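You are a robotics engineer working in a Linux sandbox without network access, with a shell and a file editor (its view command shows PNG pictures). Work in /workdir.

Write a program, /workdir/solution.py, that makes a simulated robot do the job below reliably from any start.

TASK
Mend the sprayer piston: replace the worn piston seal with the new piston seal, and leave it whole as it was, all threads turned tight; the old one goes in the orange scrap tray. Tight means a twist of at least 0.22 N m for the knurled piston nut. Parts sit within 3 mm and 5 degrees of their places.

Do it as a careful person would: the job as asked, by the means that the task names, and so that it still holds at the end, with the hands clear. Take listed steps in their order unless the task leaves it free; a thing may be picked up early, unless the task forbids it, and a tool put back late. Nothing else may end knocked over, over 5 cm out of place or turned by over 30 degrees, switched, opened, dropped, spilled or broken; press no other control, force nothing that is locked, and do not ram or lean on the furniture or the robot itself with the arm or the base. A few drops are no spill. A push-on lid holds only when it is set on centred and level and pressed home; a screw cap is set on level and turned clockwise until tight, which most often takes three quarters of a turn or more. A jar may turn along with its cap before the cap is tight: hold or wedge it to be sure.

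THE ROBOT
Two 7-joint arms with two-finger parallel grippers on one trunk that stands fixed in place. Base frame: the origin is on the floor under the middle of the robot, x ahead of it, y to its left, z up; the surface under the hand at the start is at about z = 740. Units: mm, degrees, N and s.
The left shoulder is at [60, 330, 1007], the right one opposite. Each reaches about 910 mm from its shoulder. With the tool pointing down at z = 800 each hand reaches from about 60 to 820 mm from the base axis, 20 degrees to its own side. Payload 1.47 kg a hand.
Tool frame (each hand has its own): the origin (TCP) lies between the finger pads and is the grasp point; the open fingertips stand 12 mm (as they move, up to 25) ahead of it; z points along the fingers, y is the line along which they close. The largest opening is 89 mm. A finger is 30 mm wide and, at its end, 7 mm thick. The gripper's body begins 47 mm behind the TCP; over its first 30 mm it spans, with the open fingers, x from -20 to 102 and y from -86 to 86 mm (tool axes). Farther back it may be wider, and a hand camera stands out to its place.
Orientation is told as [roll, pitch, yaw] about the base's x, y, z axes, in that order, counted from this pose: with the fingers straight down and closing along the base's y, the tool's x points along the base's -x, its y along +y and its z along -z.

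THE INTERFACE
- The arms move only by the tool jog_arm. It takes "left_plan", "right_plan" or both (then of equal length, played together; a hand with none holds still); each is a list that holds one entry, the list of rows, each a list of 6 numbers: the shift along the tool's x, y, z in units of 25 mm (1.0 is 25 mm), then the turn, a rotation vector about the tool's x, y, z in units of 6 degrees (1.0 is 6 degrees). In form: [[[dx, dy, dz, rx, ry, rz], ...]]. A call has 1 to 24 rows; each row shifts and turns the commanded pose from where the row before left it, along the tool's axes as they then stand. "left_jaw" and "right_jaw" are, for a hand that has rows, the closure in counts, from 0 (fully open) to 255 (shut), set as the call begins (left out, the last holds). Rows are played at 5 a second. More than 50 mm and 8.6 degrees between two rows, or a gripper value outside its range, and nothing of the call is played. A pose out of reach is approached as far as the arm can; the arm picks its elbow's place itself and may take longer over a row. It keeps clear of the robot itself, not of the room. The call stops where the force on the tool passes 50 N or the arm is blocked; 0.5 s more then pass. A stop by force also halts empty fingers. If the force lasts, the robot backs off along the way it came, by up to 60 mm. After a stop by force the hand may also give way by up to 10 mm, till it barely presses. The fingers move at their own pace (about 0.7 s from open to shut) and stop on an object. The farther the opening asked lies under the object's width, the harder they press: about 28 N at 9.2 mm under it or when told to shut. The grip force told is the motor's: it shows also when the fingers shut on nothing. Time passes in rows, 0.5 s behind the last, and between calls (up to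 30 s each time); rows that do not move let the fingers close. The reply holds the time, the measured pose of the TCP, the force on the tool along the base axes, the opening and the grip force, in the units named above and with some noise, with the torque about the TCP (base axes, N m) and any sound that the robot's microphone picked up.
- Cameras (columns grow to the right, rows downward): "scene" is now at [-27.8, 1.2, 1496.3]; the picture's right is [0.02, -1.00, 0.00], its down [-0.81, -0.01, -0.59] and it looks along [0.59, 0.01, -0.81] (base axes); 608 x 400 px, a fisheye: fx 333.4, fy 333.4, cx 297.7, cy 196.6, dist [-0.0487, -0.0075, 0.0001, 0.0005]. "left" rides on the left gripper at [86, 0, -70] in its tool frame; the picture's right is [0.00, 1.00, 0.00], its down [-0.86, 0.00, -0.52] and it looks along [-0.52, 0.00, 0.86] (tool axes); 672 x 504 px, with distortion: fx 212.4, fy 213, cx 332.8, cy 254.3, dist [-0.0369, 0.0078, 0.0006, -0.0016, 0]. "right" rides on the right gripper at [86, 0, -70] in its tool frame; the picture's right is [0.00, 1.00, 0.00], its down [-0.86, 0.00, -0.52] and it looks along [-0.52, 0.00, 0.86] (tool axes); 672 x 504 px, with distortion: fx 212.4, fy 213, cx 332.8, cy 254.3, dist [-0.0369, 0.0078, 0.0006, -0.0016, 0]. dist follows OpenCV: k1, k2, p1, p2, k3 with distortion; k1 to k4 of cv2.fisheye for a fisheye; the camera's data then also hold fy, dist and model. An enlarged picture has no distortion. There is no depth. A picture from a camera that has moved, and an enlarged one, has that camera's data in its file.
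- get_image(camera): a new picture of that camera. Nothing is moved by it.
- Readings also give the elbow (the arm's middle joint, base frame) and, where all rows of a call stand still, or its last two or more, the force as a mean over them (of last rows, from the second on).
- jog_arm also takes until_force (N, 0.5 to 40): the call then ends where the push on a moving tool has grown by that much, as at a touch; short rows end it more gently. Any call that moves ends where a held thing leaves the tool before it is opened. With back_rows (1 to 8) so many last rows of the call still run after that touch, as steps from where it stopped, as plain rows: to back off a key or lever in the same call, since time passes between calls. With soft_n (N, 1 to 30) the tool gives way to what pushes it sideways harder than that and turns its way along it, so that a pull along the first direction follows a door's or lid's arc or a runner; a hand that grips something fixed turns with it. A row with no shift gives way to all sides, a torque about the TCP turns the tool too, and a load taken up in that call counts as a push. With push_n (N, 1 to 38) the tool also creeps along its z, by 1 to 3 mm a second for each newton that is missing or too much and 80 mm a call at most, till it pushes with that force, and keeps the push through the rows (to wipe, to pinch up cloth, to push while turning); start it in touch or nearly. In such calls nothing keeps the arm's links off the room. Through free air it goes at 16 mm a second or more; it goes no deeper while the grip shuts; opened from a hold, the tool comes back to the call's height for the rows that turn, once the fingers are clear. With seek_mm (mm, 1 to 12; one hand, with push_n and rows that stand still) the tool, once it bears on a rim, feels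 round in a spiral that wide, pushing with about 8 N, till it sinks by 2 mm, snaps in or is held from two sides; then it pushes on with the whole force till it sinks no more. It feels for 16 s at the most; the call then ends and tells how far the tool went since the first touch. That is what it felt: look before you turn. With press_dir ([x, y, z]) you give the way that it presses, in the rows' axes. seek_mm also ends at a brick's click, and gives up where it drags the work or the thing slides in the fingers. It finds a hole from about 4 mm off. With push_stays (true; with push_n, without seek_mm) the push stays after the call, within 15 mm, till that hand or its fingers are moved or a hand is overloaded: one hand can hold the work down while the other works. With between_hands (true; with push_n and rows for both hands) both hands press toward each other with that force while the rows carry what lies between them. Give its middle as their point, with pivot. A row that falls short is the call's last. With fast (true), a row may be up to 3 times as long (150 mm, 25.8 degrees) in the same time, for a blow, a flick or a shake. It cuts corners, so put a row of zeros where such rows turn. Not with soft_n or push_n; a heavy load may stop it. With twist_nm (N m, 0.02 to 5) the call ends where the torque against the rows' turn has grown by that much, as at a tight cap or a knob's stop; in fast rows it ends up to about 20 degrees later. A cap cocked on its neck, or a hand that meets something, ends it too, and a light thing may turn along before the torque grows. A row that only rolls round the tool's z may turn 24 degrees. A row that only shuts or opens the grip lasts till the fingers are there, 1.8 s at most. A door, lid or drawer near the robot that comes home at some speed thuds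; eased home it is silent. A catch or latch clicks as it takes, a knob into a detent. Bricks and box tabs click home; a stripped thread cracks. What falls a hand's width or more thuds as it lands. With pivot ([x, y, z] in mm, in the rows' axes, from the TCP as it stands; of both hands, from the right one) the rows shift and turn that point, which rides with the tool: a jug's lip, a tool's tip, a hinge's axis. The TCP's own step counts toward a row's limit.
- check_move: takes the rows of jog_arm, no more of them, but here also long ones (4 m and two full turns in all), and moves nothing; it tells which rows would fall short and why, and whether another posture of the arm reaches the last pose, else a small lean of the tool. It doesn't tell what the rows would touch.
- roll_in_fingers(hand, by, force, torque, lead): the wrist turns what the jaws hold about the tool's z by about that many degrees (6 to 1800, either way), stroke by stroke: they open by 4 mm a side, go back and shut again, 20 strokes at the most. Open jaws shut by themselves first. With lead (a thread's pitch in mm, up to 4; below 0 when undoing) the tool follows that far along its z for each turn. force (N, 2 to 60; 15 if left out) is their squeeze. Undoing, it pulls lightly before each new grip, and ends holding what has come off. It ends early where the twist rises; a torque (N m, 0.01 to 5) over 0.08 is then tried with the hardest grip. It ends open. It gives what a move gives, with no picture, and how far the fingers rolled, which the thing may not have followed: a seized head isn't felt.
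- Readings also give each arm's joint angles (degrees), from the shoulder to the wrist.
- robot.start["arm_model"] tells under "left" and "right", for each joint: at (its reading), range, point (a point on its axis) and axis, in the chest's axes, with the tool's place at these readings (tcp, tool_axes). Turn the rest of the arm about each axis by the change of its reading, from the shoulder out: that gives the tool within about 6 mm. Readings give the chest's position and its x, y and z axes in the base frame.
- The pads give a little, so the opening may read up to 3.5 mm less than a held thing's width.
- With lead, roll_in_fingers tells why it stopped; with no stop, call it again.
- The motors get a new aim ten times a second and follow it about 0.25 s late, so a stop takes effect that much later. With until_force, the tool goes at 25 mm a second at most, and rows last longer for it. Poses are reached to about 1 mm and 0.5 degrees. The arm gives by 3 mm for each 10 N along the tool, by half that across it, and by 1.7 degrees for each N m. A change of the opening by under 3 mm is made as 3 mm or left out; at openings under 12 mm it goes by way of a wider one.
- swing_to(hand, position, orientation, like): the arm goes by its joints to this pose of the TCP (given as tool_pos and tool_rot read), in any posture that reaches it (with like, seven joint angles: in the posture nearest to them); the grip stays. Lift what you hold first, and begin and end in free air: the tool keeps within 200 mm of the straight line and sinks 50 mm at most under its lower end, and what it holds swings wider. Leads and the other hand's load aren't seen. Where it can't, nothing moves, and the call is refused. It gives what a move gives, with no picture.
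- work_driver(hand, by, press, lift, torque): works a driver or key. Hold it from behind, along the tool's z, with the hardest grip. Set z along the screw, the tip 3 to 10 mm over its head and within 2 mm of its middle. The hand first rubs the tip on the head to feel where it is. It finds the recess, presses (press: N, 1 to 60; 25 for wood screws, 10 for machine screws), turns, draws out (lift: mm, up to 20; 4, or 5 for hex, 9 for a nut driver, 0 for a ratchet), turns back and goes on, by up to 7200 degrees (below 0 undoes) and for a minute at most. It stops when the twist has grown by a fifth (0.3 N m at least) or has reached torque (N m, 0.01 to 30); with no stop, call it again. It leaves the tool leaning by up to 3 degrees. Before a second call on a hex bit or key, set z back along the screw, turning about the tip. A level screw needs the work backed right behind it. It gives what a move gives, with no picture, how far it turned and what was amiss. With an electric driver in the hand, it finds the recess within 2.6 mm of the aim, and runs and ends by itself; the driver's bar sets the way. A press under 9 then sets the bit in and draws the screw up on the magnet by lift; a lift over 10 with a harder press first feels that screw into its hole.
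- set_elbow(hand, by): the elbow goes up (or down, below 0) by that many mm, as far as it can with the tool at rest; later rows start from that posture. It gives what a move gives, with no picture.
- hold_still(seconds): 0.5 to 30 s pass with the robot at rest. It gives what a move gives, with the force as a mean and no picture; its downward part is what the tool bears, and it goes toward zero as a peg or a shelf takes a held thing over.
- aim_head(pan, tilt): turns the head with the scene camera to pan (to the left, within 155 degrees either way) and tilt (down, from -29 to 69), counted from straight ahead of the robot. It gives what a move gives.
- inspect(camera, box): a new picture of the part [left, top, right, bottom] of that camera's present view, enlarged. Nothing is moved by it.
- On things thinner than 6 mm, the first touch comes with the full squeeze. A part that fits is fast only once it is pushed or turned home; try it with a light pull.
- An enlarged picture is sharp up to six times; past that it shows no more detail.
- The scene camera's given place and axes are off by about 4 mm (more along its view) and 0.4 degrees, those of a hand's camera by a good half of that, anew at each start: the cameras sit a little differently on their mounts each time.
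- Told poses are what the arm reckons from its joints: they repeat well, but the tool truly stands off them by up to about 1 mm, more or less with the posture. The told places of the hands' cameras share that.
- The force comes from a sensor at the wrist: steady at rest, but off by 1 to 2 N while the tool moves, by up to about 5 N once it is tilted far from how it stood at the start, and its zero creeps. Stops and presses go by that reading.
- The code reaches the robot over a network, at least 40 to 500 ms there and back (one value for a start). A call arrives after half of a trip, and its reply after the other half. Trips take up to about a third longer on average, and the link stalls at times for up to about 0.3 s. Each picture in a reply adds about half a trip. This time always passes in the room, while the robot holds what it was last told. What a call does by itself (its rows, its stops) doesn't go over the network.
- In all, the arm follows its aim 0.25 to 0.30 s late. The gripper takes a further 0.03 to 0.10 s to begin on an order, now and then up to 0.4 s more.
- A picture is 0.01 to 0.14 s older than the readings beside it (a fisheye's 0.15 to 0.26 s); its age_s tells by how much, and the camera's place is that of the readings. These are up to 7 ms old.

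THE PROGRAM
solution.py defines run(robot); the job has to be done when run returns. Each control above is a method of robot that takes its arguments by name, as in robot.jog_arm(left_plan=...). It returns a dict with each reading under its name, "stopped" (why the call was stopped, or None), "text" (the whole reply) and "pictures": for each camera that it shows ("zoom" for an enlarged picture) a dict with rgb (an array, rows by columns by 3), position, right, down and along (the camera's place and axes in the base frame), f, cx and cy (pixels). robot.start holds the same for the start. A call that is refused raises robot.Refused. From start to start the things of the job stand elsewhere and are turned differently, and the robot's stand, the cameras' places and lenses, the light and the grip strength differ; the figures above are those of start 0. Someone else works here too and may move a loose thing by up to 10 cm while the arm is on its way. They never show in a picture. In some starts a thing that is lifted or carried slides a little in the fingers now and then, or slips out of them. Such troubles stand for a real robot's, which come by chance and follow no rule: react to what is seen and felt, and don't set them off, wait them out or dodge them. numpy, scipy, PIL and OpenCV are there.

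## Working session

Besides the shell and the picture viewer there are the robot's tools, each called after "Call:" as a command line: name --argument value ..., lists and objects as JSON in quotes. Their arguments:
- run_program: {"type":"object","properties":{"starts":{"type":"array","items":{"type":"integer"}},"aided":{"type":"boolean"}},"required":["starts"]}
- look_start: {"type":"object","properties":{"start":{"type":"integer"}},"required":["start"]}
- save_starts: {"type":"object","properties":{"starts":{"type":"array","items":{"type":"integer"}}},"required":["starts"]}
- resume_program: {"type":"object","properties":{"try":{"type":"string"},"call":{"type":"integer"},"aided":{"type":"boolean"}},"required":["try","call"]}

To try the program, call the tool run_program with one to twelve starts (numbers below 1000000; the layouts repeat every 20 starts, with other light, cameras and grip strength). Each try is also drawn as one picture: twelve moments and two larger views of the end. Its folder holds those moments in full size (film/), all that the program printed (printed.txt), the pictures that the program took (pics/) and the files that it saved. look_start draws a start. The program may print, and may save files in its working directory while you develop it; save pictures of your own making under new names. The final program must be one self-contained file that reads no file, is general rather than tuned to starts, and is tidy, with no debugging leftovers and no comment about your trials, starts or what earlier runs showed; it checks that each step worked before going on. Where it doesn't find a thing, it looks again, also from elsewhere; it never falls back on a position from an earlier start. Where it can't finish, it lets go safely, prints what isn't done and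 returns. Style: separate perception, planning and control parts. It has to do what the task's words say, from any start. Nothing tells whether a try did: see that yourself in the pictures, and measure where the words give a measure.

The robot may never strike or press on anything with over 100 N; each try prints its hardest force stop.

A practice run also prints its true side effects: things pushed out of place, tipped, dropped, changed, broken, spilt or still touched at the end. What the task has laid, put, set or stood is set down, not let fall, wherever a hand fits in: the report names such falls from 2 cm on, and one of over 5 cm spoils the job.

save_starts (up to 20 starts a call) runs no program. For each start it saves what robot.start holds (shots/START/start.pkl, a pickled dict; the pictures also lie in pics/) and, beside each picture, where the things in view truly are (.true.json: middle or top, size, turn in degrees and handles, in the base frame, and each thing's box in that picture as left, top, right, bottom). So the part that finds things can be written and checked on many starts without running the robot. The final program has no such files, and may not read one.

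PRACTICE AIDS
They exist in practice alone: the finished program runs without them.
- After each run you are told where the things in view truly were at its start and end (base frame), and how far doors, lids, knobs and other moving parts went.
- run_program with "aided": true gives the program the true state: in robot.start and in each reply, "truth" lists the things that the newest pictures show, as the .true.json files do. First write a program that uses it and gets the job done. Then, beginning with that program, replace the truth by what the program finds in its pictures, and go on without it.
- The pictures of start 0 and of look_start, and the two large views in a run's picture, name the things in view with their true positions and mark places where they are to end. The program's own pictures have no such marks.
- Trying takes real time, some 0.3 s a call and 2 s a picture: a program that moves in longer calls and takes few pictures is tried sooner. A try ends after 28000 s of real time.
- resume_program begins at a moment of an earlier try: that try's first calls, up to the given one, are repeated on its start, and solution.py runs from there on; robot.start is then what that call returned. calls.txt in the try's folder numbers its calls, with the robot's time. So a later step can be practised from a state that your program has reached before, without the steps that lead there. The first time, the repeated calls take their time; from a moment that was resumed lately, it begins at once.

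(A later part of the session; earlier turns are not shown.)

```bash
cd /workdir && cat src/c_planning.py src/d_control.py
```

```text
# ---------------------------------------------------------------------------------------------
# Planning
# ---------------------------------------------------------------------------------------------

SIGN = {"left": 1, "right": -1}
SHOULDER = {"left": np.array([60.0, 330.0]), "right": np.array([60.0, -330.0])}
NEAREST, FARTHEST = 235.0, 695.0     # reach from the shoulder with the fingers pointing down
STROKE = 270.0                       # the wrist's turn between two grips; a whole number of knurls
TRAVEL_Z = TABLE_Z + 190             # a held part passes over the piston at this height of the TCP
REST_Z = TABLE_Z + 360
TIP_AHEAD = 24.0                     # from the TCP to the tips of fingers that hold a part


def in_reach(side, place, slack=0.0):
    return NEAREST - slack <= distance(SHOULDER[side], place) <= FARTHEST + slack


def nearer_side(place):
    return min(SIGN, key=lambda side: distance(SHOULDER[side], place))


def resting_place(side):
    return point(SHOULDER[side] + [250, 0], REST_Z)


def bearing(side, place):
    offset = np.asarray(place[:2]) - SHOULDER[side]
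    return float(np.degrees(np.arctan2(offset[1], offset[0])))


def easy_yaw(side, place):
    """The yaw that keeps the wrist off its limit and the hand's camera on the robot's side."""
    return bearing(side, place) + 70 * SIGN[side]


def stroke_ends(side, place):
    """The lowest and the highest yaw of the wrist's stroke over a place."""
    middle = bearing(side, place) + 180 * SIGN[side]
    return middle - STROKE / 2, middle + STROKE / 2


def tool_axes(yaw, lean=0.0):
    """The axes of a tool that points down; a lean raises its camera's side."""
    return Rotation.from_euler("yz", [lean, yaw], degrees=True).as_matrix() @ np.diag([-1.0, 1.0, -1.0])


def grip_depth(shape):
    """From the TCP down to a held part's underside. Seals are held high, or the palm meets the rod."""
    return TIP_AHEAD + (7.6 if shape in (NEW_SEAL, WORN_SEAL) else 3.0)


def grip_point(shape, place, lean_axes=None):
    """Where the TCP is when the fingers hold a part that lies at a place."""
    along = -UP if lean_axes is None else lean_axes[:, 2]
    return place + shape.height / 2 * UP - (grip_depth(shape) - shape.height / 2) * along


def piston_posts(foot, built_to):
    """The piston, built up to a height, and its stand as upright posts: (x, y, radius, top)."""
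    plate = foot[:2] + grid(span(40, 10), span(60, 10)).reshape(-1, 2)
    levels = ((35, BLOCK_TOP), (22, built_to), (10, STUD_TOP))
    return [(*cell, 4.0, foot[2] + PLATE_TOP) for cell in plate] \
        + [(*foot[:2], radius, foot[2] + top) for radius, top in levels]


def backdrop_posts(table):
    cells, heights = table.cells[::4, ::4], table.backdrop[::4, ::4]
    near = (heights > 0) & (heights < 300)
    return [(x, y, 5.0, z + height) for (x, y, z), height in zip(cells[near], heights[near])]


def tray_posts(tray, floor):
    cells = tray.centre + grid(span(75, 5), span(75, 5)).reshape(-1, 2)
    return [(*cell, 2.0, floor + TRAY_RIM) for cell in cells[np.abs(tray.margin(cells) + 1) < 3]]


def clearance(tcp, axes, opening, posts):
    """The least gap between the hand and the posts."""
    half = opening / 2
    # Boxes of the hand: least and greatest x, half width, and height of the underside over the TCP.
    boxes = np.array([(-15, 15, half + 9, -24), (-15, 15, half + 16, -10), (-18, 18, half + 28, 6),
                      (-20, 20, half + 42, 22), (-20, 105, 50, 47), (-45, 110, 50, 70)])[:, None]
    x, y, below = ((posts[:, [0, 1, 3]] - tcp) @ axes).T
    out_x = np.maximum(np.maximum(boxes[..., 0] - x, x - boxes[..., 1]), 0)
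    out_y = np.maximum(np.abs(y) - boxes[..., 2], 0)
    return float(np.where(boxes[..., 3] + below > 4, np.inf, np.hypot(out_x, out_y) - posts[:, 2]).min())


def angle_between(a, b, period=360):
    return abs((a - b + period / 2) % period - period / 2)


def usable_yaws(side, place):
    return easy_yaw(side, place) + SIGN[side] * np.arange(-40, 271, 5)


def crowding(tcp, axes, opening, posts):
    """The cost of coming near the posts."""
    gap = clearance(tcp, axes, opening, posts)
    return 15 - min(gap, 15) + 10 * max(2 - gap, 0)


def release_yaw(side, shape, place, posts, wish):
    """The yaw nearest to a wish at which the hand clears the posts as it sets a part down."""
    def cost(yaw):
        return 0.06 * abs(yaw - wish) + crowding(grip_point(shape, place), tool_axes(yaw), 2 * shape.radius + 14, posts)

    return min(usable_yaws(side, place), key=cost)


def top_yaw(axis):
    """The yaw at which the top of a fallen part points to the hand's camera; None if it lies on an end."""
    return np.degrees(np.arctan2(-axis[1], -axis[0])) if np.hypot(*axis[:2]) > 0.5 else None


def plan_grasp(side, shape, place, axis, opening, posts, blocked):
    """The yaw and lean for taking a loose part across its axis.

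    Close to the stand, the fingers may have to stop on its plate, or the hand to lean away from the piston."""
    def cost(yaw, lean, rise):
        axes = tool_axes(yaw, lean)
        total = 0.06 * abs(yaw - easy_yaw(side, place)) + 13 * (lean != 0) + 13 * (rise != 0)
        total += 15 * sum(angle_between(yaw, other, 180) < 30 for other in blocked)
        if top_yaw(axis) is not None:
            total += 4 * angle_between(yaw, top_yaw(axis), 180) + 40 * (angle_between(yaw, top_yaw(axis)) > 90)
        return total + crowding(grip_point(shape, place, axes) + rise * UP, axes, opening, posts)

    choices = [(yaw, lean, rise) for yaw in usable_yaws(side, place) for lean in (0, -15) for rise in (0, 10)]
    return min(choices, key=lambda choice: cost(*choice))[:2]


def leaning_yaw(side, place):
    """The yaw at which the hand can lean far while the arm keeps its posture."""
    return easy_yaw(side, place) + 65 * SIGN[side]


def parking_place(table, foot, sides, taken):
    """A bare place near the piston that the given arms reach with ease, away from what is taken."""
    cells, room = table.cells, table.room

    def away_from(place):
        return np.linalg.norm(cells[..., :2] - place[:2], axis=-1)

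    fit = (room >= 40) & (cells[..., 0] <= foot[0] + 20)
    cost = away_from(foot) + 4 * np.maximum(60 - room, 0) + 0.3 * away_from(SHOULDER[sides[0]])
    for side in sides:
        stretch = away_from(SHOULDER[side])
        fit &= (stretch >= NEAREST + 30) & (stretch <= FARTHEST - 15)
        cost += 2 * np.maximum(np.abs(stretch - (NEAREST + FARTHEST) / 2) - 130, 0)
    for place, gap in taken:
        fit &= away_from(place) >= gap
    if not fit.any():
        raise Unfinished("there is no room on the table to set a part down")
    return cells[fit][cost[fit].argmin()]


def tray_spot(side, tray):
    """The place in the tray for an arm to lay a seal at: its middle, or up to 15 mm nearer if need be."""
    to_shoulder = SHOULDER[side] - tray.centre
    return tray.centre + unit(to_shoulder) * np.clip(np.linalg.norm(to_shoulder) - FARTHEST + 5, 0, 15)


# ---------------------------------------------------------------------------------------------
# Control
# ---------------------------------------------------------------------------------------------

EASY_JOINTS = [25.0, -40.0, -18.0, 130.0, -12.0, 90.0, -120.0]
STILL = [0.0] * 6
LOAD_BOX = [250, 205, 420, 375]      # where a hand's picture shows what it holds
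BELOW_BOX = [250, 145, 420, 315]     # and what lies on the table below it


class Slipped(Exception):
    """The held part has left the fingers."""


def turn_between(axes, other):
    """The rotation vector, in the first axes, that takes them to the other ones."""
    return Rotation.from_matrix(axes.T @ other).as_rotvec(degrees=True).round(8)


class Arm:
    """One arm, with its fingers pointing down or leaning. Rows are relative, so it keeps track of its aim."""

    def __init__(self, robot, side):
        self.robot, self.side = robot, side
        self.reading = robot.start
        self.jaw = 0
        self.load = None                 # the shape of the part that it carries
        self.camera_errors = []          # seen less true places of held parts, in the tool's axes
        camera = robot.start["pictures"][side]
        self.camera_axes = np.array([camera["right"], camera["down"], camera["along"]]) @ self.axes
        self.camera_place = (np.array(camera["position"]) - self.position) @ self.axes
        self.resync()

    def read(self, name):
        return np.array(self.reading[f"{self.side}_{name}"], float)

    @property
    def position(self):
        return self.read("tool_pos")

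    @property
    def axes(self):
        return Rotation.from_euler("xyz", self.read("tool_rot"), degrees=True).as_matrix() @ tool_axes(0)

    @property
    def opening(self):
        return float(self.read("gripper_width"))

    @property
    def twist(self):
        return float(self.read("torque")[2])

    @property
    def camera_error(self):
        return np.median(self.camera_errors or [np.zeros(3)], axis=0)

    def resync(self):
        """Take the measured pose as the aim. The last joint tells which turn the yaw is on."""
        self.aim, self.aim_axes = self.position, self.axes
        rough = bearing(self.side, self.aim) + SIGN[self.side] * (self.read("joint angles")[6] + 180)
        _, pitch, yaw = self.read("tool_rot")
        self.yaw, self.lean = rough + (yaw - rough + 180) % 360 - 180, pitch if abs(pitch) > 4 else 0.0

    def set_opening(self, opening):
        """Set the opening that the fingers go to as the next move begins."""
        self.jaw = int(np.clip(round((88.8 - opening) / 0.35), 0, 255))

    def rows_to(self, position, yaw=None, lean=None, step=45.0, turn=8.0):
        """Rows that square the tool up and then take the aim along a straight line to a pose."""
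        start = np.array([self.yaw, self.lean])
        end = np.array([self.yaw if yaw is None else yaw, self.lean if lean is None else lean])
        stray = turn_between(self.aim_axes, tool_axes(*start))
        count = int(np.ceil(np.linalg.norm(stray) / 8 - 0.002))
        rows = [[0, 0, 0, *(stray / count / 6)] for _ in range(count)]
        shift = position - self.aim
        count = max(1, int(np.ceil(max(np.linalg.norm(shift) / step, np.linalg.norm(end - start) / turn))))
        poses = [tool_axes(*angles) for angles in np.linspace(start, end, count + 1)]
        rows += [[*(shift @ a / count / 25), *(turn_between(a, b) / 6)] for a, b in zip(poses, poses[1:])]
        self.aim, self.aim_axes, (self.yaw, self.lean) = np.array(position, float), poses[-1], end
        return rows

    def play(self, rows, **limits):
        """Play rows and tell whether they ran to their end."""
        for first in range(0, len(rows), 24):
            plan = [[[float(value) for value in row] for row in rows[first:first + 24]]]
            self.reading = self.robot.jog_arm(**{f"{self.side}_plan": plan, f"{self.side}_jaw": self.jaw}, **limits)
            if self.reading["stopped"]:
                self.resync()
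                break
        if self.load and not self.holds(self.load):
            self.load = None
            raise Slipped
        return not self.reading["stopped"]

    def holds(self, shape):
        left = "left the tool" in (self.reading["stopped"] or "")
        return abs(self.opening - 2 * shape.radius + 0.5) < 3.5 and not left

    def move(self, position, yaw=None, lean=None, rows=()):
        """Go through free air, after any rows that lead up to it."""
        rows = [*rows, *self.rows_to(position, yaw, lean)]
        yaw, lean = self.yaw, self.lean
        if not self.play(rows) or np.linalg.norm(self.position - position) > 5:
            self.resync()
            if not self.play(self.rows_to(position, yaw, lean, step=20), until_force=15) \
                    or np.linalg.norm(self.position - position) > 5:
                self.resync()
                raise Unfinished(f"the {self.side} hand cannot get to {np.round(position)}")

    def travel(self, place, yaw, lean=0.0, height=TRAVEL_Z):
        """Go up, over the piston's top, to above a place."""
        rows = self.rows_to(point(self.aim, TRAVEL_Z)) + [STILL] if self.aim[2] < TRAVEL_Z - 1 else []
        self.move(point(place, height), yaw, lean, rows)

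    def feel(self, position, force=5.0, step=4.0):
        """Go slowly toward a position and tell whether something was touched on the way."""
        return not self.play(self.rows_to(position, step=step), until_force=force)

    def settle(self, position):
        """Take out what the arm is off its aim by."""
        for _ in range(3):
            self.resync()
            upright = np.hypot(*self.read("tool_rot")[:2]) < 0.35
            if upright and distance(self.aim, position) < 0.5 and abs(self.aim[2] - position[2]) < 1.2:
                break
            self.play(self.rows_to(position) + [STILL])

    def grip(self, shape):
        """Shut the fingers on a part and tell whether they found its width."""
        self.set_opening(2 * shape.radius - 12)
        self.play([STILL] * 4)
        return self.holds(shape)

    def release(self, opening):
        self.load = None
        self.set_opening(opening)
        self.play([STILL] * 3)

    def screw(self, axis, yaw, press=0.0, **limits):
        """Turn what the fingers hold to a yaw, following the thread; the fingers shut first."""
        self.set_opening(2 * NUT.radius - 12)
        rows = [STILL] * 2 + self.rows_to(point(axis, self.aim[2] - press))
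        rows += self.rows_to(self.aim + UP * PITCH * (yaw - self.yaw) / 360, yaw, turn=23)
        return self.play(rows, **limits)

    def wind_back(self, yaw):
        """Open the fingers a little and roll the wrist to a yaw."""
        self.set_opening(2 * NUT.radius + 15)
        self.play([STILL] * 2 + self.rows_to(self.aim, yaw, turn=23))

    def comes_along(self):
        """Pull lightly on what the fingers hold and tell whether it rises."""
        start, height, force = self.aim, self.position[2], self.read("force")[2]
        self.play(self.rows_to(start + 3 * UP, step=1.5) + [STILL] * 2)
        if self.position[2] - height > 1.8 and self.read("force")[2] - force > -4.5:
            return True
        self.play(self.rows_to(start))
        return False

    def wring(self):
        """Turn a seated nut on by small steps until the pads have ridden over two of its flats.

        Returns the twist that was reached at three of the steps at least."""
        zero, twists = self.twist, []
        self.grip(NUT)
        for _ in range(26):
            self.play(self.rows_to(self.aim, self.yaw - 2.5) + [STILL] * 3)
            twists.append(self.twist - zero)
        return sorted(twists)[-3]

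    def swing_home(self):
        """Swing to the resting place, in the posture that the job is done in. Tells whether it could."""
        place = resting_place(self.side)
        try:
            self.reading = self.robot.swing_to(hand=self.side, position=place.tolist(), like=EASY_JOINTS,
                                               orientation=[0, 0, easy_yaw(self.side, place)])
        except self.robot.Refused:
            return False
        self.resync()
        return True

    def rest(self):
        """Go out of the head camera's sight of the work."""
        place = resting_place(self.side)
        self.travel(place, easy_yaw(self.side, place), height=REST_Z)
        self.swing_home()

    def unwind(self):
        """Go to rest from whichever posture the arm stands in."""
        if self.aim[2] < REST_Z - 40:
            self.move(point(self.aim, REST_Z - 40))
        if not self.swing_home():
            self.rest()

    def view_of(self, picture):
        """A picture of the hand's camera as a view, and the TCP's place in it."""
        axes = np.array([picture["right"], picture["down"], picture["along"]]).T @ self.camera_axes
        tcp = np.array(picture["position"]) - axes @ self.camera_place
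        return View(picture, axes, 0.0 if self.load else self.opening, -axes @ self.camera_error), tcp

    def look(self):
        return self.view_of(self.robot.get_image(camera=self.side)["pictures"][self.side])[0]

    def look_closely(self, box):
        return self.view_of(self.robot.inspect(camera=self.side, box=box)["pictures"]["zoom"])

    def look_at_load(self, play):
        """Where the held part's underside is in the tool's axes, if it sits squarely and within `play` of its depth."""
        view, tcp = self.look_closely(LOAD_BOX)
        sighting = find_held(view, self.load, tcp, view.tool_axes, grip_depth(self.load))
        offset = (sighting.place - tcp) @ view.tool_axes
        square = -sighting.axis @ view.tool_axes[:, 2] > np.cos(np.radians(2.5))
        if sighting.edges > 0.6 and square and abs(offset[0]) < 9 and abs(offset[2] - grip_depth(self.load)) < play:
            return offset
        return None

    def note_camera_error(self, true_offset):
        """Learn how the camera sits from a held part whose place in the fingers is known."""
        offset = self.look_at_load(play=3)
        if offset is not None:
            self.camera_errors.append(offset - true_offset + self.camera_error)
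```

```bash
cd /workdir && cat src/e_job.py
```

```text
# ---------------------------------------------------------------------------------------------
# The job
# ---------------------------------------------------------------------------------------------

TRIES = 10
TIGHT = 0.22                   # N m
WORK_AREA = np.array([540.0, 0.0, TABLE_Z])


@dataclass(eq=False)
class Part:
    shape: Shape
    seat: float                # the height of its underside on the whole piston, over the table
    level: float = None        # that height as it is now, while the part is on the rod
    place: np.ndarray = None   # where it was last known to lie, while it is neither on the rod nor held
    axis: tuple = (0.0, 0.0, 1.0)
    misses: tuple = ()         # places at which it seemed to lie and a closer look did not show it


class Repair:
    def __init__(self, robot):
        self.robot = robot
        self.arms = {side: Arm(robot, side) for side in SIGN}
        self.active = None     # the arm that is out over the table
        self.fitter = None     # the arm that works on the piston
        self.foot = None       # where the piston's axis meets the table
        self.tray = None
        self.table = None
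        self.spoilt = []       # places that turned out not to be bare
        self.worn, self.new = Part(WORN_SEAL, SEAL_SEAT, SEAL_SEAT), Part(NEW_SEAL, SEAL_SEAT)
        heights = np.cumsum([SEAL_SEAT + NEW_SEAL.height] + [shape.height for shape in PACKING])
        self.packing = [Part(shape, seat, seat) for shape, seat in zip(PACKING, heights)]
        self.nut = Part(NUT, NUT_SEAT, NUT_SEAT)
        self.parts = [self.worn, self.new, *self.packing, self.nut]

    def steps(self):
        """What is to be done, in order: (words, action, arguments)."""
        return [("find the piston, the new seal and the tray", self.survey, ()),
                ("take the nut off", self.set_aside, (self.nut,)),
                *[(f"take the {part.shape.name} off", self.set_aside, (part,)) for part in self.packing[::-1]],
                ("lay the worn seal in the scrap tray", self.scrap, (self.worn,)),
                *[(f"put the {part.shape.name} on", self.fit, (part,)) for part in [self.new, *self.packing]],
                ("start the nut on its thread", self.fit, (self.nut,)),
                ("turn the nut tight", self.tighten, ()),
                ("check the finished piston", self.check_piston, ()),
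                ("check that the worn seal is still in the tray", self.check_scrap, ())]

    # --- Looking -------------------------------------------------------------------------------

    def use(self, side):
        """The arm of a side, with the other one out of its way."""
        if self.active and self.active.side != side:
            self.active.rest()
        self.active = self.arms.get(side)
        return self.active

    def head_views(self):
        """Views of the work from the head, with the arms out of the way."""
        self.use(None)
        for pan, tilt in ((0, 52), (22, 50), (-22, 50), (0, 40)):
            self.robot.aim_head(pan=pan, tilt=tilt)
            yield View(self.robot.inspect(camera="scene", box=[145, 95, 455, 325])["pictures"]["zoom"])

    def search_views(self, last_place):
        """Views in which to look for a thing: from over its last place, from the head, from all round."""
        if last_place is not None and self.active and in_reach(self.active.side, last_place):
            self.active.travel(last_place, easy_yaw(self.active.side, last_place))
            yield self.active.look()
        yield next(self.head_views())
        for offset, turn in (((0, 0), 120), ((-60, 170), 0), ((-60, -170), 0), ((-170, 0), 110)):
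            place = self.foot[:2] + offset
            side = self.fitter.side if in_reach(self.fitter.side, place) else nearer_side(place)
            if in_reach(side, place):
                self.use(side).travel(place, easy_yaw(side, place) + SIGN[side] * turn)
                yield self.active.look()
        yield from self.head_views()

    def was_clear(self, places):
        """Which places held nothing at first, but for the stand and the tray."""
        return (self.table.at(self.table.room, places) > 0) | (self.tray.margin(places) > -30) \
            | (np.linalg.norm(places[..., :2] - self.foot[:2], axis=-1) < 110)

    def locate(self, view, part, centre, reach):
        """Note where and how a view shows a loose part on the table or in the tray. Tells whether it does."""
        def believable(place):
            others = [other.place for other in self.parts if other is not part and other.place is not None]
            return (distance(place, self.foot) > 35 and self.table.is_open(place)
                    and any(in_reach(side, place, slack=20) for side in SIGN)
                    and all(distance(place, other) > 20 for other in others)
                    and sum(distance(place, miss) < 20 for miss in part.misses) < 2)

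        sightings = find_loose(view, part.shape, point(centre, self.foot[2]), reach, self.was_clear)
        sightings = [s for s in sightings if self.tray.margin(s.place) <= 10]
        if self.tray.margin(centre) > -reach:
            floor = point(self.tray.centre, self.foot[2] + TRAY_FLOOR)
            in_tray = find_loose(view, part.shape, floor, 45, self.was_clear)
            sightings += [s for s in in_tray if self.tray.margin(s.place) > 10]
        best = max((s for s in sightings if believable(s.place)), key=lambda s: s.score, default=None)
        if best:
            part.place, part.axis = best.place, best.axis
        return best is not None

    def search(self, part):
        if not any(self.locate(view, part, self.foot, 380) for view in self.search_views(part.place)):
            raise Unfinished(f"the {part.shape.name} is nowhere to be seen within reach")

    def search_tray(self):
        for view in self.search_views(self.tray and self.tray.centre):
            tray = find_tray(view, self.foot, 380)
            if tray:
                self.tray = tray
                return
        raise Unfinished("the scrap tray is nowhere to be seen")

    def survey(self):
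        for arm in self.arms.values():
            arm.unwind()
        for view in self.head_views():
            for sighting in find(view, PISTON, WORK_AREA, 380)[:1]:
                if in_reach(nearer_side(sighting.place), sighting.place) and self.measure_piston(sighting.place):
                    view.eye += self.foot - sighting.place
                    self.tray = find_tray(view, self.foot, 380)
                    if self.tray is None:
                        self.search_tray()
                    self.table = map_table(view, self.foot, self.tray)
                    if not self.locate(view, self.new, self.foot, 380):
                        self.search(self.new)
                    return
            self.use(None)
        raise Unfinished("the piston is nowhere to be seen within reach")

    def measure_piston(self, guess):
        """Find the axis from two opposite looks, in which the camera's error cancels, and feel the top."""
        arm = self.fitter = self.use("left" if in_reach("left", guess) else "right")
        arm.set_opening(60)
        places = []
        for turn in (0, 180):
            arm.travel(places[0] if places else guess, easy_yaw(arm.side, guess) + SIGN[arm.side] * turn,
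                       height=TRAVEL_Z + 15)
            places += [sighting.place for sighting in find(arm.look(), PISTON, guess, 40)[:1]]
        if len(places) < 2:
            return False
        self.foot = np.mean(places, axis=0)
        top = self.feel_nut_top()
        if top is None or abs(top - NUT_TOP - TABLE_Z) > 12:
            return False
        self.foot[2] = top - NUT_TOP
        return True

    def feel_nut_top(self):
        """The height of the nut's top, felt with the shut fingers, or None."""
        arm = self.fitter
        arm.set_opening(0)
        arm.move(self.foot + (NUT_TOP + TIP_AHEAD + 17) * UP, easy_yaw(arm.side, self.foot))
        touched = arm.feel(self.foot + (NUT_TOP + TIP_AHEAD - 14) * UP, force=3, step=2)
        top = arm.position[2] - TIP_AHEAD
        arm.move(point(self.foot, TRAVEL_Z))
        return top if touched else None

    # --- Moving loose parts --------------------------------------------------------------------

    def posts(self, without):
        """What the hand has to keep clear of, but for one part."""
        built_to = max([SEAL_SEAT] + [part.level + part.shape.height for part in self.parts if part.level])
        loose = [(*part.place[:2], part.shape.radius, part.place[2] + part.shape.height)
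                 for part in self.parts if part is not without and part.place is not None]
        return np.array(piston_posts(self.foot, built_to) + tray_posts(self.tray, self.foot[2]) + loose
                        + backdrop_posts(self.table))

    def approach(self, arm, part, blocked):
        """Bring the open hand over a loose part. Tells whether it still lies as the grasp was planned."""
        expected, opening = part.place, 2 * part.shape.radius + 18
        arm.set_opening(opening)
        arm.travel(expected, *plan_grasp(arm.side, part.shape, expected, part.axis, opening, self.posts(part), blocked))
        arm.move(point(grip_point(part.shape, expected, arm.aim_axes), self.foot[2] + 115))
        if not self.locate(arm.look(), part, expected, 120):
            blocked.append(arm.yaw)
            part.misses += (expected,)
            self.search(part)
            return False
        if distance(part.place, expected) > 12:
            return False
        if part is self.nut:
            self.locate(arm.look_closely(BELOW_BOX)[0], part, part.place, 15)
        return top_yaw(part.axis) is None or angle_between(arm.yaw, top_yaw(part.axis), 180) < 15

    def pick(self, part, side):
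        """Pick a loose part up, right way up, with the hand of a side if that reaches it."""
        blocked = []
        for _ in range(2 * TRIES):
            arm = self.use(side if in_reach(side, part.place) else nearer_side(part.place))
            if not self.approach(arm, part, blocked):
                continue
            goal, opening = grip_point(part.shape, part.place, arm.aim_axes), arm.opening
            arm.move(point(goal, arm.aim[2]))
            if arm.feel(goal, step=5):
                if arm.position[2] - TIP_AHEAD > self.foot[2] + PLATE_TOP + (6 if arm.lean else 2.5):
                    blocked.append(arm.yaw)
                    continue
                arm.move(arm.aim + 1.5 * UP)
            if not arm.grip(part.shape):
                blocked.append(arm.yaw)
                arm.release(opening)
                continue
            arm.load, part.place, part.misses = part.shape, None, ()
            if part.axis[2] > 0.7:
                return
            self.turn_up(arm, part, (side, arm.side))
            blocked = []
        raise Unfinished(f"the {part.shape.name} could not be picked up")

    def turn_up(self, arm, part, sides):
        """Set a part that had fallen over down nearer to upright, or else turned round for the next grasp."""
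        top = part.axis @ arm.aim_axes
        if top[0] > -0.4:
            self.park(arm, part, sides, lean=45)
        else:
            self.park(arm, part, sides, wish=easy_yaw(arm.side, self.foot))
            part.axis = arm.aim_axes @ top

    def lay_down(self, arm, part, place, lean=0.0):
        """Lower the held part from above a place until it rests there, and let go. Tells whether it did."""
        goal = grip_point(part.shape, place)
        if lean:
            arm.move(arm.aim, lean=lean)
        arm.move(point(place, self.foot[2] + 85))
        touched = arm.feel(goal + 12 * UP, step=5) or arm.feel(goal - 8 * UP, force=4, step=2)
        rests = touched and arm.position[2] < goal[2] + 9.5
        if rests:
            arm.release(2 * part.shape.radius + 12)
            part.place, part.axis = np.array(place), UP
        if lean:
            arm.travel(place, arm.yaw)
        return rests

    def park(self, arm, part, sides, lean=0.0, wish=None):
        """Set the held part down on bare table where the arms of `sides` reach it."""
        for _ in range(TRIES):
            taken = [(other.place, 85) for other in self.parts if other.place is not None]
            taken += [(self.foot, 180 if lean else 135), (self.tray.centre, 120)]
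            place = parking_place(self.table, self.foot, sides, taken + [(place, 50) for place in self.spoilt])
            yaw = release_yaw(arm.side, part.shape, place, self.posts(part), arm.yaw if wish is None else wish)
            arm.travel(place, leaning_yaw(arm.side, place) if lean else yaw)
            if is_bare(arm.look(), place) and self.lay_down(arm, part, place, lean):
                return
            self.spoilt.append(place)
        raise Unfinished(f"no bare place was found for the {part.shape.name}")

    def take(self, part, side):
        """Get a part into the hand of a side, by way of the table if only the other one reaches it."""
        for _ in range(TRIES):
            if self.arms[side].load:
                return self.arms[side]
            if self.active and self.active.load:
                self.park(self.active, part, (side, self.active.side))
            elif part.level:
                self.take_off(part)
            else:
                self.pick(part, side)
        raise Unfinished(f"the {side} hand cannot get hold of the {part.shape.name}")

    def carry(self, part, attempt):
        """Repeat an attempt at moving a part until it works, finding the part again if it slips out."""
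        for _ in range(TRIES):
            try:
                if attempt():
                    return
            except Slipped:
                self.find_dropped(part)
        raise Unfinished(f"the {part.shape.name} could not be put in its place")

    def find_dropped(self, part):
        below = point(self.active.position, self.foot[2])
        self.active.release(62)
        part.level = self.feel_on_rod(part) if distance(below, self.foot) < 100 else None
        if not part.level:
            part.place = below
            self.search(part)

    def feel_on_rod(self, part):
        """The level at which the fingers find a dropped part on the rod, seated or caught higher up, or None."""
        arm = self.use(self.fitter.side)
        arm.set_opening(62)
        arm.travel(self.foot, easy_yaw(arm.side, self.foot))
        levels = {NUT: [NUT_ON_STUD], GLAND: [part.seat]}.get(part.shape, [SHANK_TOP, part.seat])
        for level in levels:
            if arm.feel(self.over_rod(part, level), step=5):
                break
            found = arm.grip(part.shape)
            arm.release(62)
            if found:
                return level
        return None

    def set_aside(self, part):
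        def attempt():
            self.park(self.take(part, self.fitter.side), part, (self.fitter.side,))
            return True

        self.carry(part, attempt)

    def tray_side(self):
        for side in (self.fitter.side, nearer_side(self.tray.centre)):
            if in_reach(side, tray_spot(side, self.tray)):
                return side
        raise Unfinished("the scrap tray is out of reach")

    def scrap(self, part):
        def attempt():
            arm = self.take(part, self.tray_side())
            place = point(tray_spot(arm.side, self.tray), self.foot[2] + TRAY_FLOOR)
            arm.travel(place, release_yaw(arm.side, part.shape, place, self.posts(part), arm.yaw))
            tray = find_tray(arm.look(), point(place, self.foot[2]), 120)
            if tray is None:
                self.park(arm, part, (arm.side,))
                self.search_tray()
                return False
            self.tray = tray
            return distance(tray_spot(arm.side, tray), place) < 10 \
                and self.lay_down(arm, part, place) and self.lies_in_tray(part)

        self.carry(part, attempt)

    def lies_in_tray(self, part):
        arm = self.use(self.tray_side())
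        place = point(tray_spot(arm.side, self.tray), self.foot[2])
        arm.set_opening(56)
        arm.travel(place, easy_yaw(arm.side, place))
        view = arm.look()
        self.tray = find_tray(view, place, 120) or self.tray
        if not self.locate(view, part, place, 120):
            self.search(part)
        return self.tray.margin(part.place) > 15

    def check_scrap(self):
        if not self.lies_in_tray(self.worn):
            self.scrap(self.worn)

    # --- Work on the piston --------------------------------------------------------------------

    def over_rod(self, part, level):
        """Where the TCP is when a part is held on the axis with its underside at a level."""
        return grip_point(part.shape, self.foot + level * UP)

    def take_off(self, part):
        """Lift the topmost part off the rod."""
        arm = self.use(self.fitter.side)
        low, high = stroke_ends(arm.side, self.foot)
        arm.set_opening(60)
        arm.travel(self.foot, low if part is self.nut else easy_yaw(arm.side, self.foot))
        if arm.feel(self.over_rod(part, part.level), step=5):
            raise Unfinished(f"the hand cannot get down to the {part.shape.name}")
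        arm.settle(self.over_rod(part, part.level))
        if not arm.grip(part.shape):
            raise Unfinished(f"the {part.shape.name} is not where it belongs on the rod")
        if part is self.nut:
            self.unscrew(low, high)
        offset = (self.foot + part.level * UP - arm.position) @ arm.axes
        arm.load = part.shape
        if arm.feel(self.over_rod(part, STUD_TOP + 6), force=25, step=5):
            arm.release(60)
            return
        seated, part.level = part.level == part.seat, None
        arm.move(point(self.foot, TRAVEL_Z))
        if seated and part is not self.nut:
            arm.note_camera_error(offset)

    def unscrew(self, low, high):
        """Turn the nut until it comes along with a light pull. It ends in the fingers."""
        arm = self.fitter
        arm.aim = self.over_rod(self.nut, self.nut.level)
        for _ in range(16):
            if not arm.screw(self.foot, high) or not arm.holds(NUT):
                raise Unfinished("the nut does not turn")
            if arm.aim[2] > self.over_rod(self.nut, NUT_ON_STUD - 2)[2] and arm.comes_along():
                self.nut.level = NUT_ON_STUD
                return
            arm.wind_back(low)
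        raise Unfinished("the nut does not come off")

    def fit(self, part):
        """Put a part on the rod. How it sits in the fingers is checked after the pick and again over the rod."""
        def attempt():
            arm = self.take(part, self.fitter.side)
            arm.move(point(arm.aim, max(arm.aim[2], self.foot[2] + 85)))
            offset, yaw = arm.look_at_load(play=3), easy_yaw(arm.side, self.foot)
            if offset is not None:
                arm.travel(self.foot - tool_axes(yaw) @ offset, yaw)
                offset = arm.look_at_load(play=7)
            if offset is None:
                self.park(arm, part, (arm.side,))
                return False
            return self.start_nut(offset) if part is self.nut else self.slide_on(part, offset)

        self.carry(part, attempt)

    def slide_on(self, part, offset):
        """Slide the held ring, whose underside is at `offset` in the hand, down to its seat."""
        arm = self.fitter
        base = self.foot - arm.aim_axes @ offset        # the TCP for a ring on the axis, at table height
        play = 2.5 + max(grip_depth(part.shape) - offset[2] - 3, 0)     # fingers that reach past it stop early
        arm.move(base + (STUD_TOP + 8) * UP)
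        if arm.feel(base + (SHANK_TOP + 7) * UP, force=6):
            return False
        arm.settle(base + (SHANK_TOP + 7) * UP)
        arm.feel(base + (part.seat - 4) * UP, force=8)
        if arm.position[2] - base[2] > part.seat + play:
            arm.play([STILL] * 4, push_n=10, seek_mm=4)
            arm.resync()
        if not -2.5 < arm.position[2] - base[2] - part.seat < play:
            arm.feel(point(arm.aim, base[2] + STUD_TOP + 6), force=25, step=5)
            return False
        arm.release(60)
        part.level = part.seat
        return True

    def start_nut(self, offset):
        """Set the held nut on the stud and turn it until a light pull no longer lifts it."""
        arm = self.fitter
        base = self.foot - arm.aim_axes @ offset
        arm.move(base + (STUD_TOP + 4) * UP)
        arm.settle(base + (STUD_TOP + 4) * UP)
        arm.feel(base + (STUD_TOP - 10) * UP, force=4, step=1.5)
        if arm.position[2] - base[2] > NUT_ON_STUD + 1.5:
            arm.play([STILL] * 4, push_n=6, seek_mm=3)
            arm.resync()
        if abs(arm.position[2] - base[2] - NUT_ON_STUD + 1) > 2.5:
            arm.move(point(arm.aim, TRAVEL_Z))
            return False
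        arm.release(52)
        self.nut.level = NUT_ON_STUD
        low, high = stroke_ends(arm.side, self.foot)
        arm.wind_back(high)
        arm.settle(self.over_rod(self.nut, NUT_ON_STUD))
        arm.aim = self.over_rod(self.nut, NUT_ON_STUD)
        for stroke in range(5):
            arm.screw(self.foot, low, press=0.6)
            if stroke >= 1:
                if not arm.comes_along():
                    return True
                arm.play(arm.rows_to(self.over_rod(self.nut, NUT_ON_STUD - 1)))
            arm.wind_back(high)
        raise Unfinished("the nut does not take on the thread")

    def tighten(self):
        """Run the nut down until the twist rises, then wring it until it has borne more than enough."""
        arm = self.fitter
        low, high = stroke_ends(arm.side, self.foot)
        lowest, seated = self.over_rod(self.nut, NUT_SEAT + 1)[2], False
        for _ in range(20):
            arm.wind_back(high)
            arm.play(arm.rows_to(point(self.foot, max(arm.aim[2], lowest))))
            if not seated:
                seated = not arm.screw(self.foot, low, twist_nm=0.15)
                continue
            twist = arm.wring()
            if twist > 1.2 * TIGHT:
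                arm.release(60)
                print(f"The nut has borne a twist of {twist:.2f} N m.")
                return
            seated = False
        raise Unfinished("the nut does not get tight")

    def check_piston(self):
        arm = self.fitter
        arm.travel(self.foot, easy_yaw(arm.side, self.foot), height=TRAVEL_Z + 15)
        if not find(arm.look(), PISTON, self.foot, 5):
            raise Unfinished("the piston does not look whole")
        top = self.feel_nut_top()
        if top is None or abs(top - self.foot[2] - NUT_TOP) > 1.5:
            raise Unfinished("the nut does not sit at its height")

    def clear_away(self):
        """Set down whatever is still held, let go, and take the hands away."""
        arm = self.active
        if arm is None:
            return
        try:
            if arm.load:
                self.park(arm, Part(arm.load, seat=0), (arm.side,))
        except (Unfinished, Slipped, self.robot.Refused) as trouble:
            print(f"The held part could not be set down: {trouble}")
        if not arm.load:
            arm.release(max(arm.opening, 56))
        arm.rest()


def run(robot):
    repair = Repair(robot)
    steps = repair.steps()
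    try:
        while steps:
            _, action, arguments = steps[0]
            action(*arguments)
            steps.pop(0)
        print("The piston is whole on its new seal, the nut is tight and the worn seal is in the scrap tray.")
    except (Unfinished, robot.Refused) as trouble:
        print(f"Stopped: {trouble}. Not done: {'; '.join(words for words, _, _ in steps)}.")
    try:
        repair.clear_away()
    except (Unfinished, Slipped, robot.Refused) as trouble:
        print(f"The hands are not clear: {trouble}.")
```

```bash
cd /workdir && cat src/z_debug.py src/z_fault.py faults.py plib.py nutset.py && ls runs | tail -20 && python3 faults.py 017 | head -120
```

```text
# ---- development logging only ----
import time as _time, traceback as _tb, sys as _sys
_LOG=open('log.txt','w',buffering=1); _T0=_time.time()
def log(*a): print(*a,file=_LOG)
class _Spy:
    def __init__(s,r): s._r=r; s.start=r.start; s.Refused=r.Refused; s.n=0; s.seen={}
    def __getattr__(s,name):
        f=getattr(s._r,name)
        def call(**k):
            who=[fr.name for fr in _tb.extract_stack()[-6:-1] if fr.name not in('play','call','wrapped','attempt','carry','run','_run','<module>')]
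            try: r=f(**k)
            except s._r.Refused as e: log('REFUSED',name,e); raise
            s.n+=1
            h='right' if ('right_plan' in k or 'right' in (k.get('hand'),k.get('camera'))) else 'left'
            o={a:b for a,b in k.items() if not a.endswith(('_plan','like','box','camera','hand'))}
            ex=[l for l in r['text'].split('\n') if any(w in l for w in('reach','sound','felt','sank','went','thud','click','crack'))]
            if name in('get_image','inspect','aim_head'): log(s.n,r.get('time'),name,k.get('camera'),'/'.join(who[-3:]))
            else: log(s.n,r['time'],'/'.join(who[-3:]),h[0],r[h+'_tool_pos'],r[h+'_tool_rot'],'F',r[h+'_force'],'Tz',r[h+'_torque'][2],'w',r[h+'_gripper_width'],r[h+'_finger_force'],'j',round(r[h+'_joint angles'][0]),round(r[h+'_joint angles'][6]),*[f'{a.split("_")[0]}={b}' for a,b in o.items() if 'jaw' not in a],(r['stopped'] or '')[:110],*ex)
            for t in r.get('truth',[]):
                if 'centre' in t and any(w in t['name'] for w in('piston','ring','gland','tray')):
                    pass
            if r.get('truth') and name in('get_image','inspect'):
                log('      TRUE',*['%s%s t%s'%(t['name'][:5],[int(x) for x in t['centre']],t.get('tilt')) for t in r['truth'] if 'centre' in t and any(w in t['name'] for w in('piston','ring','gland','tray'))])
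            return r
        return call
def _trace(name,show):
    owner,attr=(globals(),name) if '.' not in name else (globals()[name.split('.')[0]],name.split('.')[1])
    f=owner[attr] if isinstance(owner,dict) else getattr(owner,attr)
    def wrapped(*a,**k):
        r=f(*a,**k); log('   >>',attr,show(r,*a)); return r
    if isinstance(owner,dict): owner[attr]=wrapped
    else: setattr(owner,attr,wrapped)
_s=lambda s:'%s e%.2f c%.2f tilt%.1f'%(s.place.round(1),s.edges,s.colour,s.tilt)
_trace('find',lambda r,v,sh,*a:[sh.name[:7]]+[_s(s) for s in r[:2]])
_trace('find_tray',lambda r,*a:r)
_trace('is_bare',lambda r,*a:r)
_trace('find_held',lambda r,v,sh,tcp,ax,*a:(sh.name[:7],((r.place-tcp)@ax).round(2).tolist(),_s(r)))
_trace('Arm.look_at_load',lambda r,a,*b:(r is not None,np.round(a.camera_errors,1).tolist()[-1:]))
_trace('Repair.locate',lambda r,s,v,p,*a:(r,p.shape.name[:7],np.round(p.place,1).tolist() if r else '',np.round(p.axis,2).tolist()))
_trace('Repair.feel_on_rod',lambda r,*a:r)
_trace('plan_grasp',lambda r,*a:np.round(r).tolist())
_trace('Arm.wring',lambda r,*a:r)
_trace('Arm.comes_along',lambda r,*a:r)
_trace('Repair.measure_piston',lambda r,s,*a:(r,s.foot))
_trace('Repair.feel_nut_top',lambda r,s,*a:r)
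_run=run
def run(robot):
    _run(_Spy(robot)); log('END real',_time.time()-_T0)

# ---- practice only: leave parts in awkward places and let the recovery deal with them ----
_take=Repair.take; _count={}; _rng=[None]
def _faulty_take(self,part,side):
    arm=_take(self,part,side)
    if _rng[0] is None: _rng[0]=np.random.default_rng(int(abs(self.foot[0]*1000+self.foot[1]*77)))
    rng=_rng[0]; step=[f.name for f in _tb.extract_stack() if f.name in('set_aside','scrap','fit')][0]
    key=(id(part),step)
    if key in _count: return arm
    _count[key]=1
    kind='side' if part is self.nut and (step=='set_aside' or rng.random()<0.4) else rng.choice(['plate','rod','none'],p=[0.4,0.3,0.3])
    if kind=='none' or arm is not self.fitter: return arm
    log('FAULT',step,part.shape.name,kind)
    if kind=='side':
        taken=[(o.place,85) for o in self.parts if o.place is not None]+[(self.foot,rng.uniform(140,190)),(self.tray.centre,120)]
        place=parking_place(self.table,self.foot,(arm.side,),taken)
        arm.travel(place,leaning_yaw(arm.side,place)+rng.uniform(0,15)); arm.move(arm.aim,lean=rng.uniform(61,66)); arm.move(place+85*UP)
        arm.feel(place+39*UP,step=5) or arm.feel(place+19*UP,force=4,step=2)
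        arm.release(49); arm.travel(place,arm.yaw)
    elif kind=='rod':
        a=rng.uniform(0,6.28); d=rng.uniform(0,2.5 if part is self.nut else 5)
        off=arm.look_at_load(9); yaw=easy_yaw(arm.side,self.foot); off=np.zeros(3) if off is None else off
        arm.travel(self.foot-tool_axes(yaw)@off+d*np.array([np.cos(a),np.sin(a),0]),yaw); log('FAULT off',d)
        arm.release(62)
    else:
        a=rng.uniform(80,280); u=np.array([np.cos(np.radians(a)),np.sin(np.radians(a)),0])
        edge=min(40/max(abs(u[0]),1e-6),60/max(abs(u[1]),1e-6)); d=max(edge+rng.uniform(-10,22),52)
        place=self.foot+d*u; log('FAULT at',a,d)
        yaw=min(usable_yaws(arm.side,place),key=lambda y:angle_between(y+180,a))
        arm.travel(place+5*u,yaw,-15); arm.feel(place+5*u+50*UP,step=5)
        arm.release(2*part.shape.radius+10); arm.travel(place,yaw)
    raise Slipped
Repair.take=_faulty_take
import sys,glob,re
for d in sorted(glob.glob('runs/%s_*'%sys.argv[1])):
    print('==',d[5:],open(d+'/printed.txt').read().strip().replace('\n',' ')[-170:])
    L=open(d+'/log.txt').read().split('\n'); n=0; cur=None; out=[]
    for l in L:
        m=re.match(r'(\d+) ',l)
        if m: n=int(m[1])
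        if l.startswith('FAULT') and l.split()[1] not in('at','off'): out.append('\n  %d %s:'%(n,' '.join(l.split()[1:3]+l.split()[-1:])))
        elif l.startswith('FAULT'): out.append('(%s)'%' '.join('%.0f'%float(x) for x in l.split()[2:]))
        elif '>> feel_on_rod' in l: out.append('rod=%s'%l.split()[-1])
        elif '>> locate' in l:
            r=eval(l.split('locate ')[1]); out.append('L%s'%('-' if not r[0] else '' if r[3][2]>0.99 else '%.0f'%__import__('math').degrees(__import__('math').acos(r[3][2]))))
        elif '>> plan_grasp' in l: out.append('g'+('/' if '-15.0]' in l else ''))
        elif 'pick/grip' in l: out.append('GRIP%s'%re.search(r' w (\d+)',l)[1])
        elif 'pick/feel' in l and 'stopped' in l: out.append('touch%.0f'%(eval(re.search(r'\[.*?\]',l)[0])[2]-764))
        elif '>> look_at_load (False' in l: out.append('badhold')
        elif 'lay_down/release' in l: out.append('laid')
        elif 'left the tool' in l: out.append('SLIP')
        elif 'slide_on/release' in l or 'start_nut/release' in l: out.append('ON')
        elif 'out of reach' in l: out.append('REACH@%d'%n)
        elif 'is_bare False' in l: out.append('notbare')
    print(*out)
import json, glob, numpy as np, cv2, time, os
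import camlib
exec(''.join(open('/workdir/src/'+f+'.py').read() for f in ['a_head','b_perception','c_planning','d_control','e_job']))
CAM=np.array([[0,1,0],[-.857,0,-.515],[-.515,0,.857]])
def hand_axes(p):
    A=np.array([p['right'],p['down'],p['along']]); return A.T@CAM
def view(path,gap=60):
    p=camlib.load(path[:-4] if path.endswith('.png') else path)
    hand=p['position'][2]<1400
    return View(p,hand_axes(p) if hand else None,gap)
def overlay(v,shape,s,half=45,size=260):
    px=outline(v,shape,s.place,s.axis,8)[0]
    c=px.mean(0); h=max(half*v.pixels_per_mm(s.place),np.abs(px-c).max()+4); k=size/(2*h)
    M=np.array([[k,0,size/2-k*c[0]],[0,k,size/2-k*c[1]]])
    im=cv2.warpAffine(np.ascontiguousarray(v.picture['rgb']),M,(size,size),flags=cv2.INTER_CUBIC)
    for q in px: 
        u=(q-c)*k+size/2; cv2.circle(im,(int(round(u[0])),int(round(u[1]))),1 if size>300 else 0,(0,255,0),-1)
    return im
def tile(ims,cols,out):
    h=max(i.shape[0] for i in ims); w=max(i.shape[1] for i in ims)
    W=np.zeros((h*((len(ims)+cols-1)//cols),w*cols,3),np.uint8)
    for k,i in enumerate(ims): W[h*(k//cols):h*(k//cols)+i.shape[0],w*(k%cols):w*(k%cols)+i.shape[1]]=i
    cv2.imwrite(out,W[...,::-1])
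def truth(d):
    T={}
    for t in json.load(open(d+'/truth.json')): T[t['name']]=np.array(t.get('centre',t.get('top')))
    return T
from dropset import *
def nut_samples(*runs):
    out=[]
    for run in runs:
      for d in sorted(glob.glob('runs/%s_*'%run)):
        if not os.path.exists(d+'/data.json'): continue
        D=json.load(open(d+'/data.json')); used=set()
        P={k:[(p[:-5],np.array(json.load(open(p))['position'])) for p in sorted(glob.glob(d+'/pics/*_%s.json'%k))] for k in('left','zoom')}
        for e in D:
            if not e['truth']: continue
            pp=[]
            for k in('left','zoom'):
                c=[q[0] for q in P[k] if np.linalg.norm(q[1]-e['eye'])<0.6 and q[0] not in used]
                pp.append(c[0] if c else None); used.add(pp[-1])
            if all(pp): out.append((*pp,e['truth'],np.array(e['axis'])))
    return out
def zview(pz,pl):
    p=camlib.load(pz); return View(p,hand_axes(camlib.load(pl)),55)
014_start108
014_start110
014_start113
014_start114
014_start116
014_start117
014_start119
015_start128
015_start130
015_start133
015_start134
015_start136
015_start137
016_start78
017_start148
017_start150
017_start153
017_start156
017_start157
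017_start159
== 017_start148 e blue packing ring on; put the brass gland on; start the nut on its thread; turn the nut tight; check the finished piston; check that the worn seal is still in the tray.
L 
  37 set_aside knurled side: L142 g L- L136 g L89 g L149 g L172 L180 GRIP35 laid g L144 g L180 L180 GRIP35 laid g L136 g L- L133 g/ L147 g L125 g L123 g L123 g L123 g L123 L123 GRIP24 g L124 L124 GRIP24 g L123 g L123 g L124 g L122 g L124 L126 GRIP24
== 017_start150 e blue packing ring on; put the brass gland on; start the nut on its thread; turn the nut tight; check the finished piston; check that the worn seal is still in the tray.
L SLIP rod=133 
  52 set_aside knurled side: L132 g L- L130 g/ L91 g L127 g/ L139 g
== 017_start153 e blue packing ring on; put the brass gland on; start the nut on its thread; turn the nut tight; check the finished piston; check that the worn seal is still in the tray.
L 
  34 set_aside knurled side: L154 g L131 L127 GRIP36 laid g L148 g L180 L180 GRIP36 laid g L135 g L133 g L131 L- GRIP25 g L89 g L132 g L127 g L- L131 g/ L149 g L139 g L128 g L123 L131 GRIP24 g L91 g L127 g/ L150 g/ L144 g L130 g L136
== 017_start156 e blue packing ring on; put the brass gland on; start the nut on its thread; turn the nut tight; check the finished piston; check that the worn seal is still in the tray.
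L 
  36 set_aside knurled side: L134 g L122 g L124 g L123 g L- L131 g L- L- L133 g L134 g L123 g L123 g L124 g L127 g L- L- L133 g L125 g L123 g L126 g L95 g L131 g L126 g L125 g/ L131 L131 touch26 g/ L129
== 017_start157 e blue packing ring on; put the brass gland on; start the nut on its thread; turn the nut tight; check the finished piston; check that the worn seal is still in the tray.
L 
  36 set_aside knurled side: L180 g L127 g L122 g L123 g L123 g L136 g L123 g L128 g L124 g L133 g L125 g L122 L- touch26 g L121 L- touch26 g L121 L- touch26 g L137 g L172 L128 GRIP36 laid g L142 g L144 g L180 L180 GRIP36 laid g L134 L135 g L131 L134 GRIP36 laid
== 017_start159 e blue packing ring on; put the brass gland on; start the nut on its thread; turn the nut tight; check the finished piston; check that the worn seal is still in the tray.
L 
  36 set_aside knurled side: L137 g L124 g L124 g/ L141 g/
```

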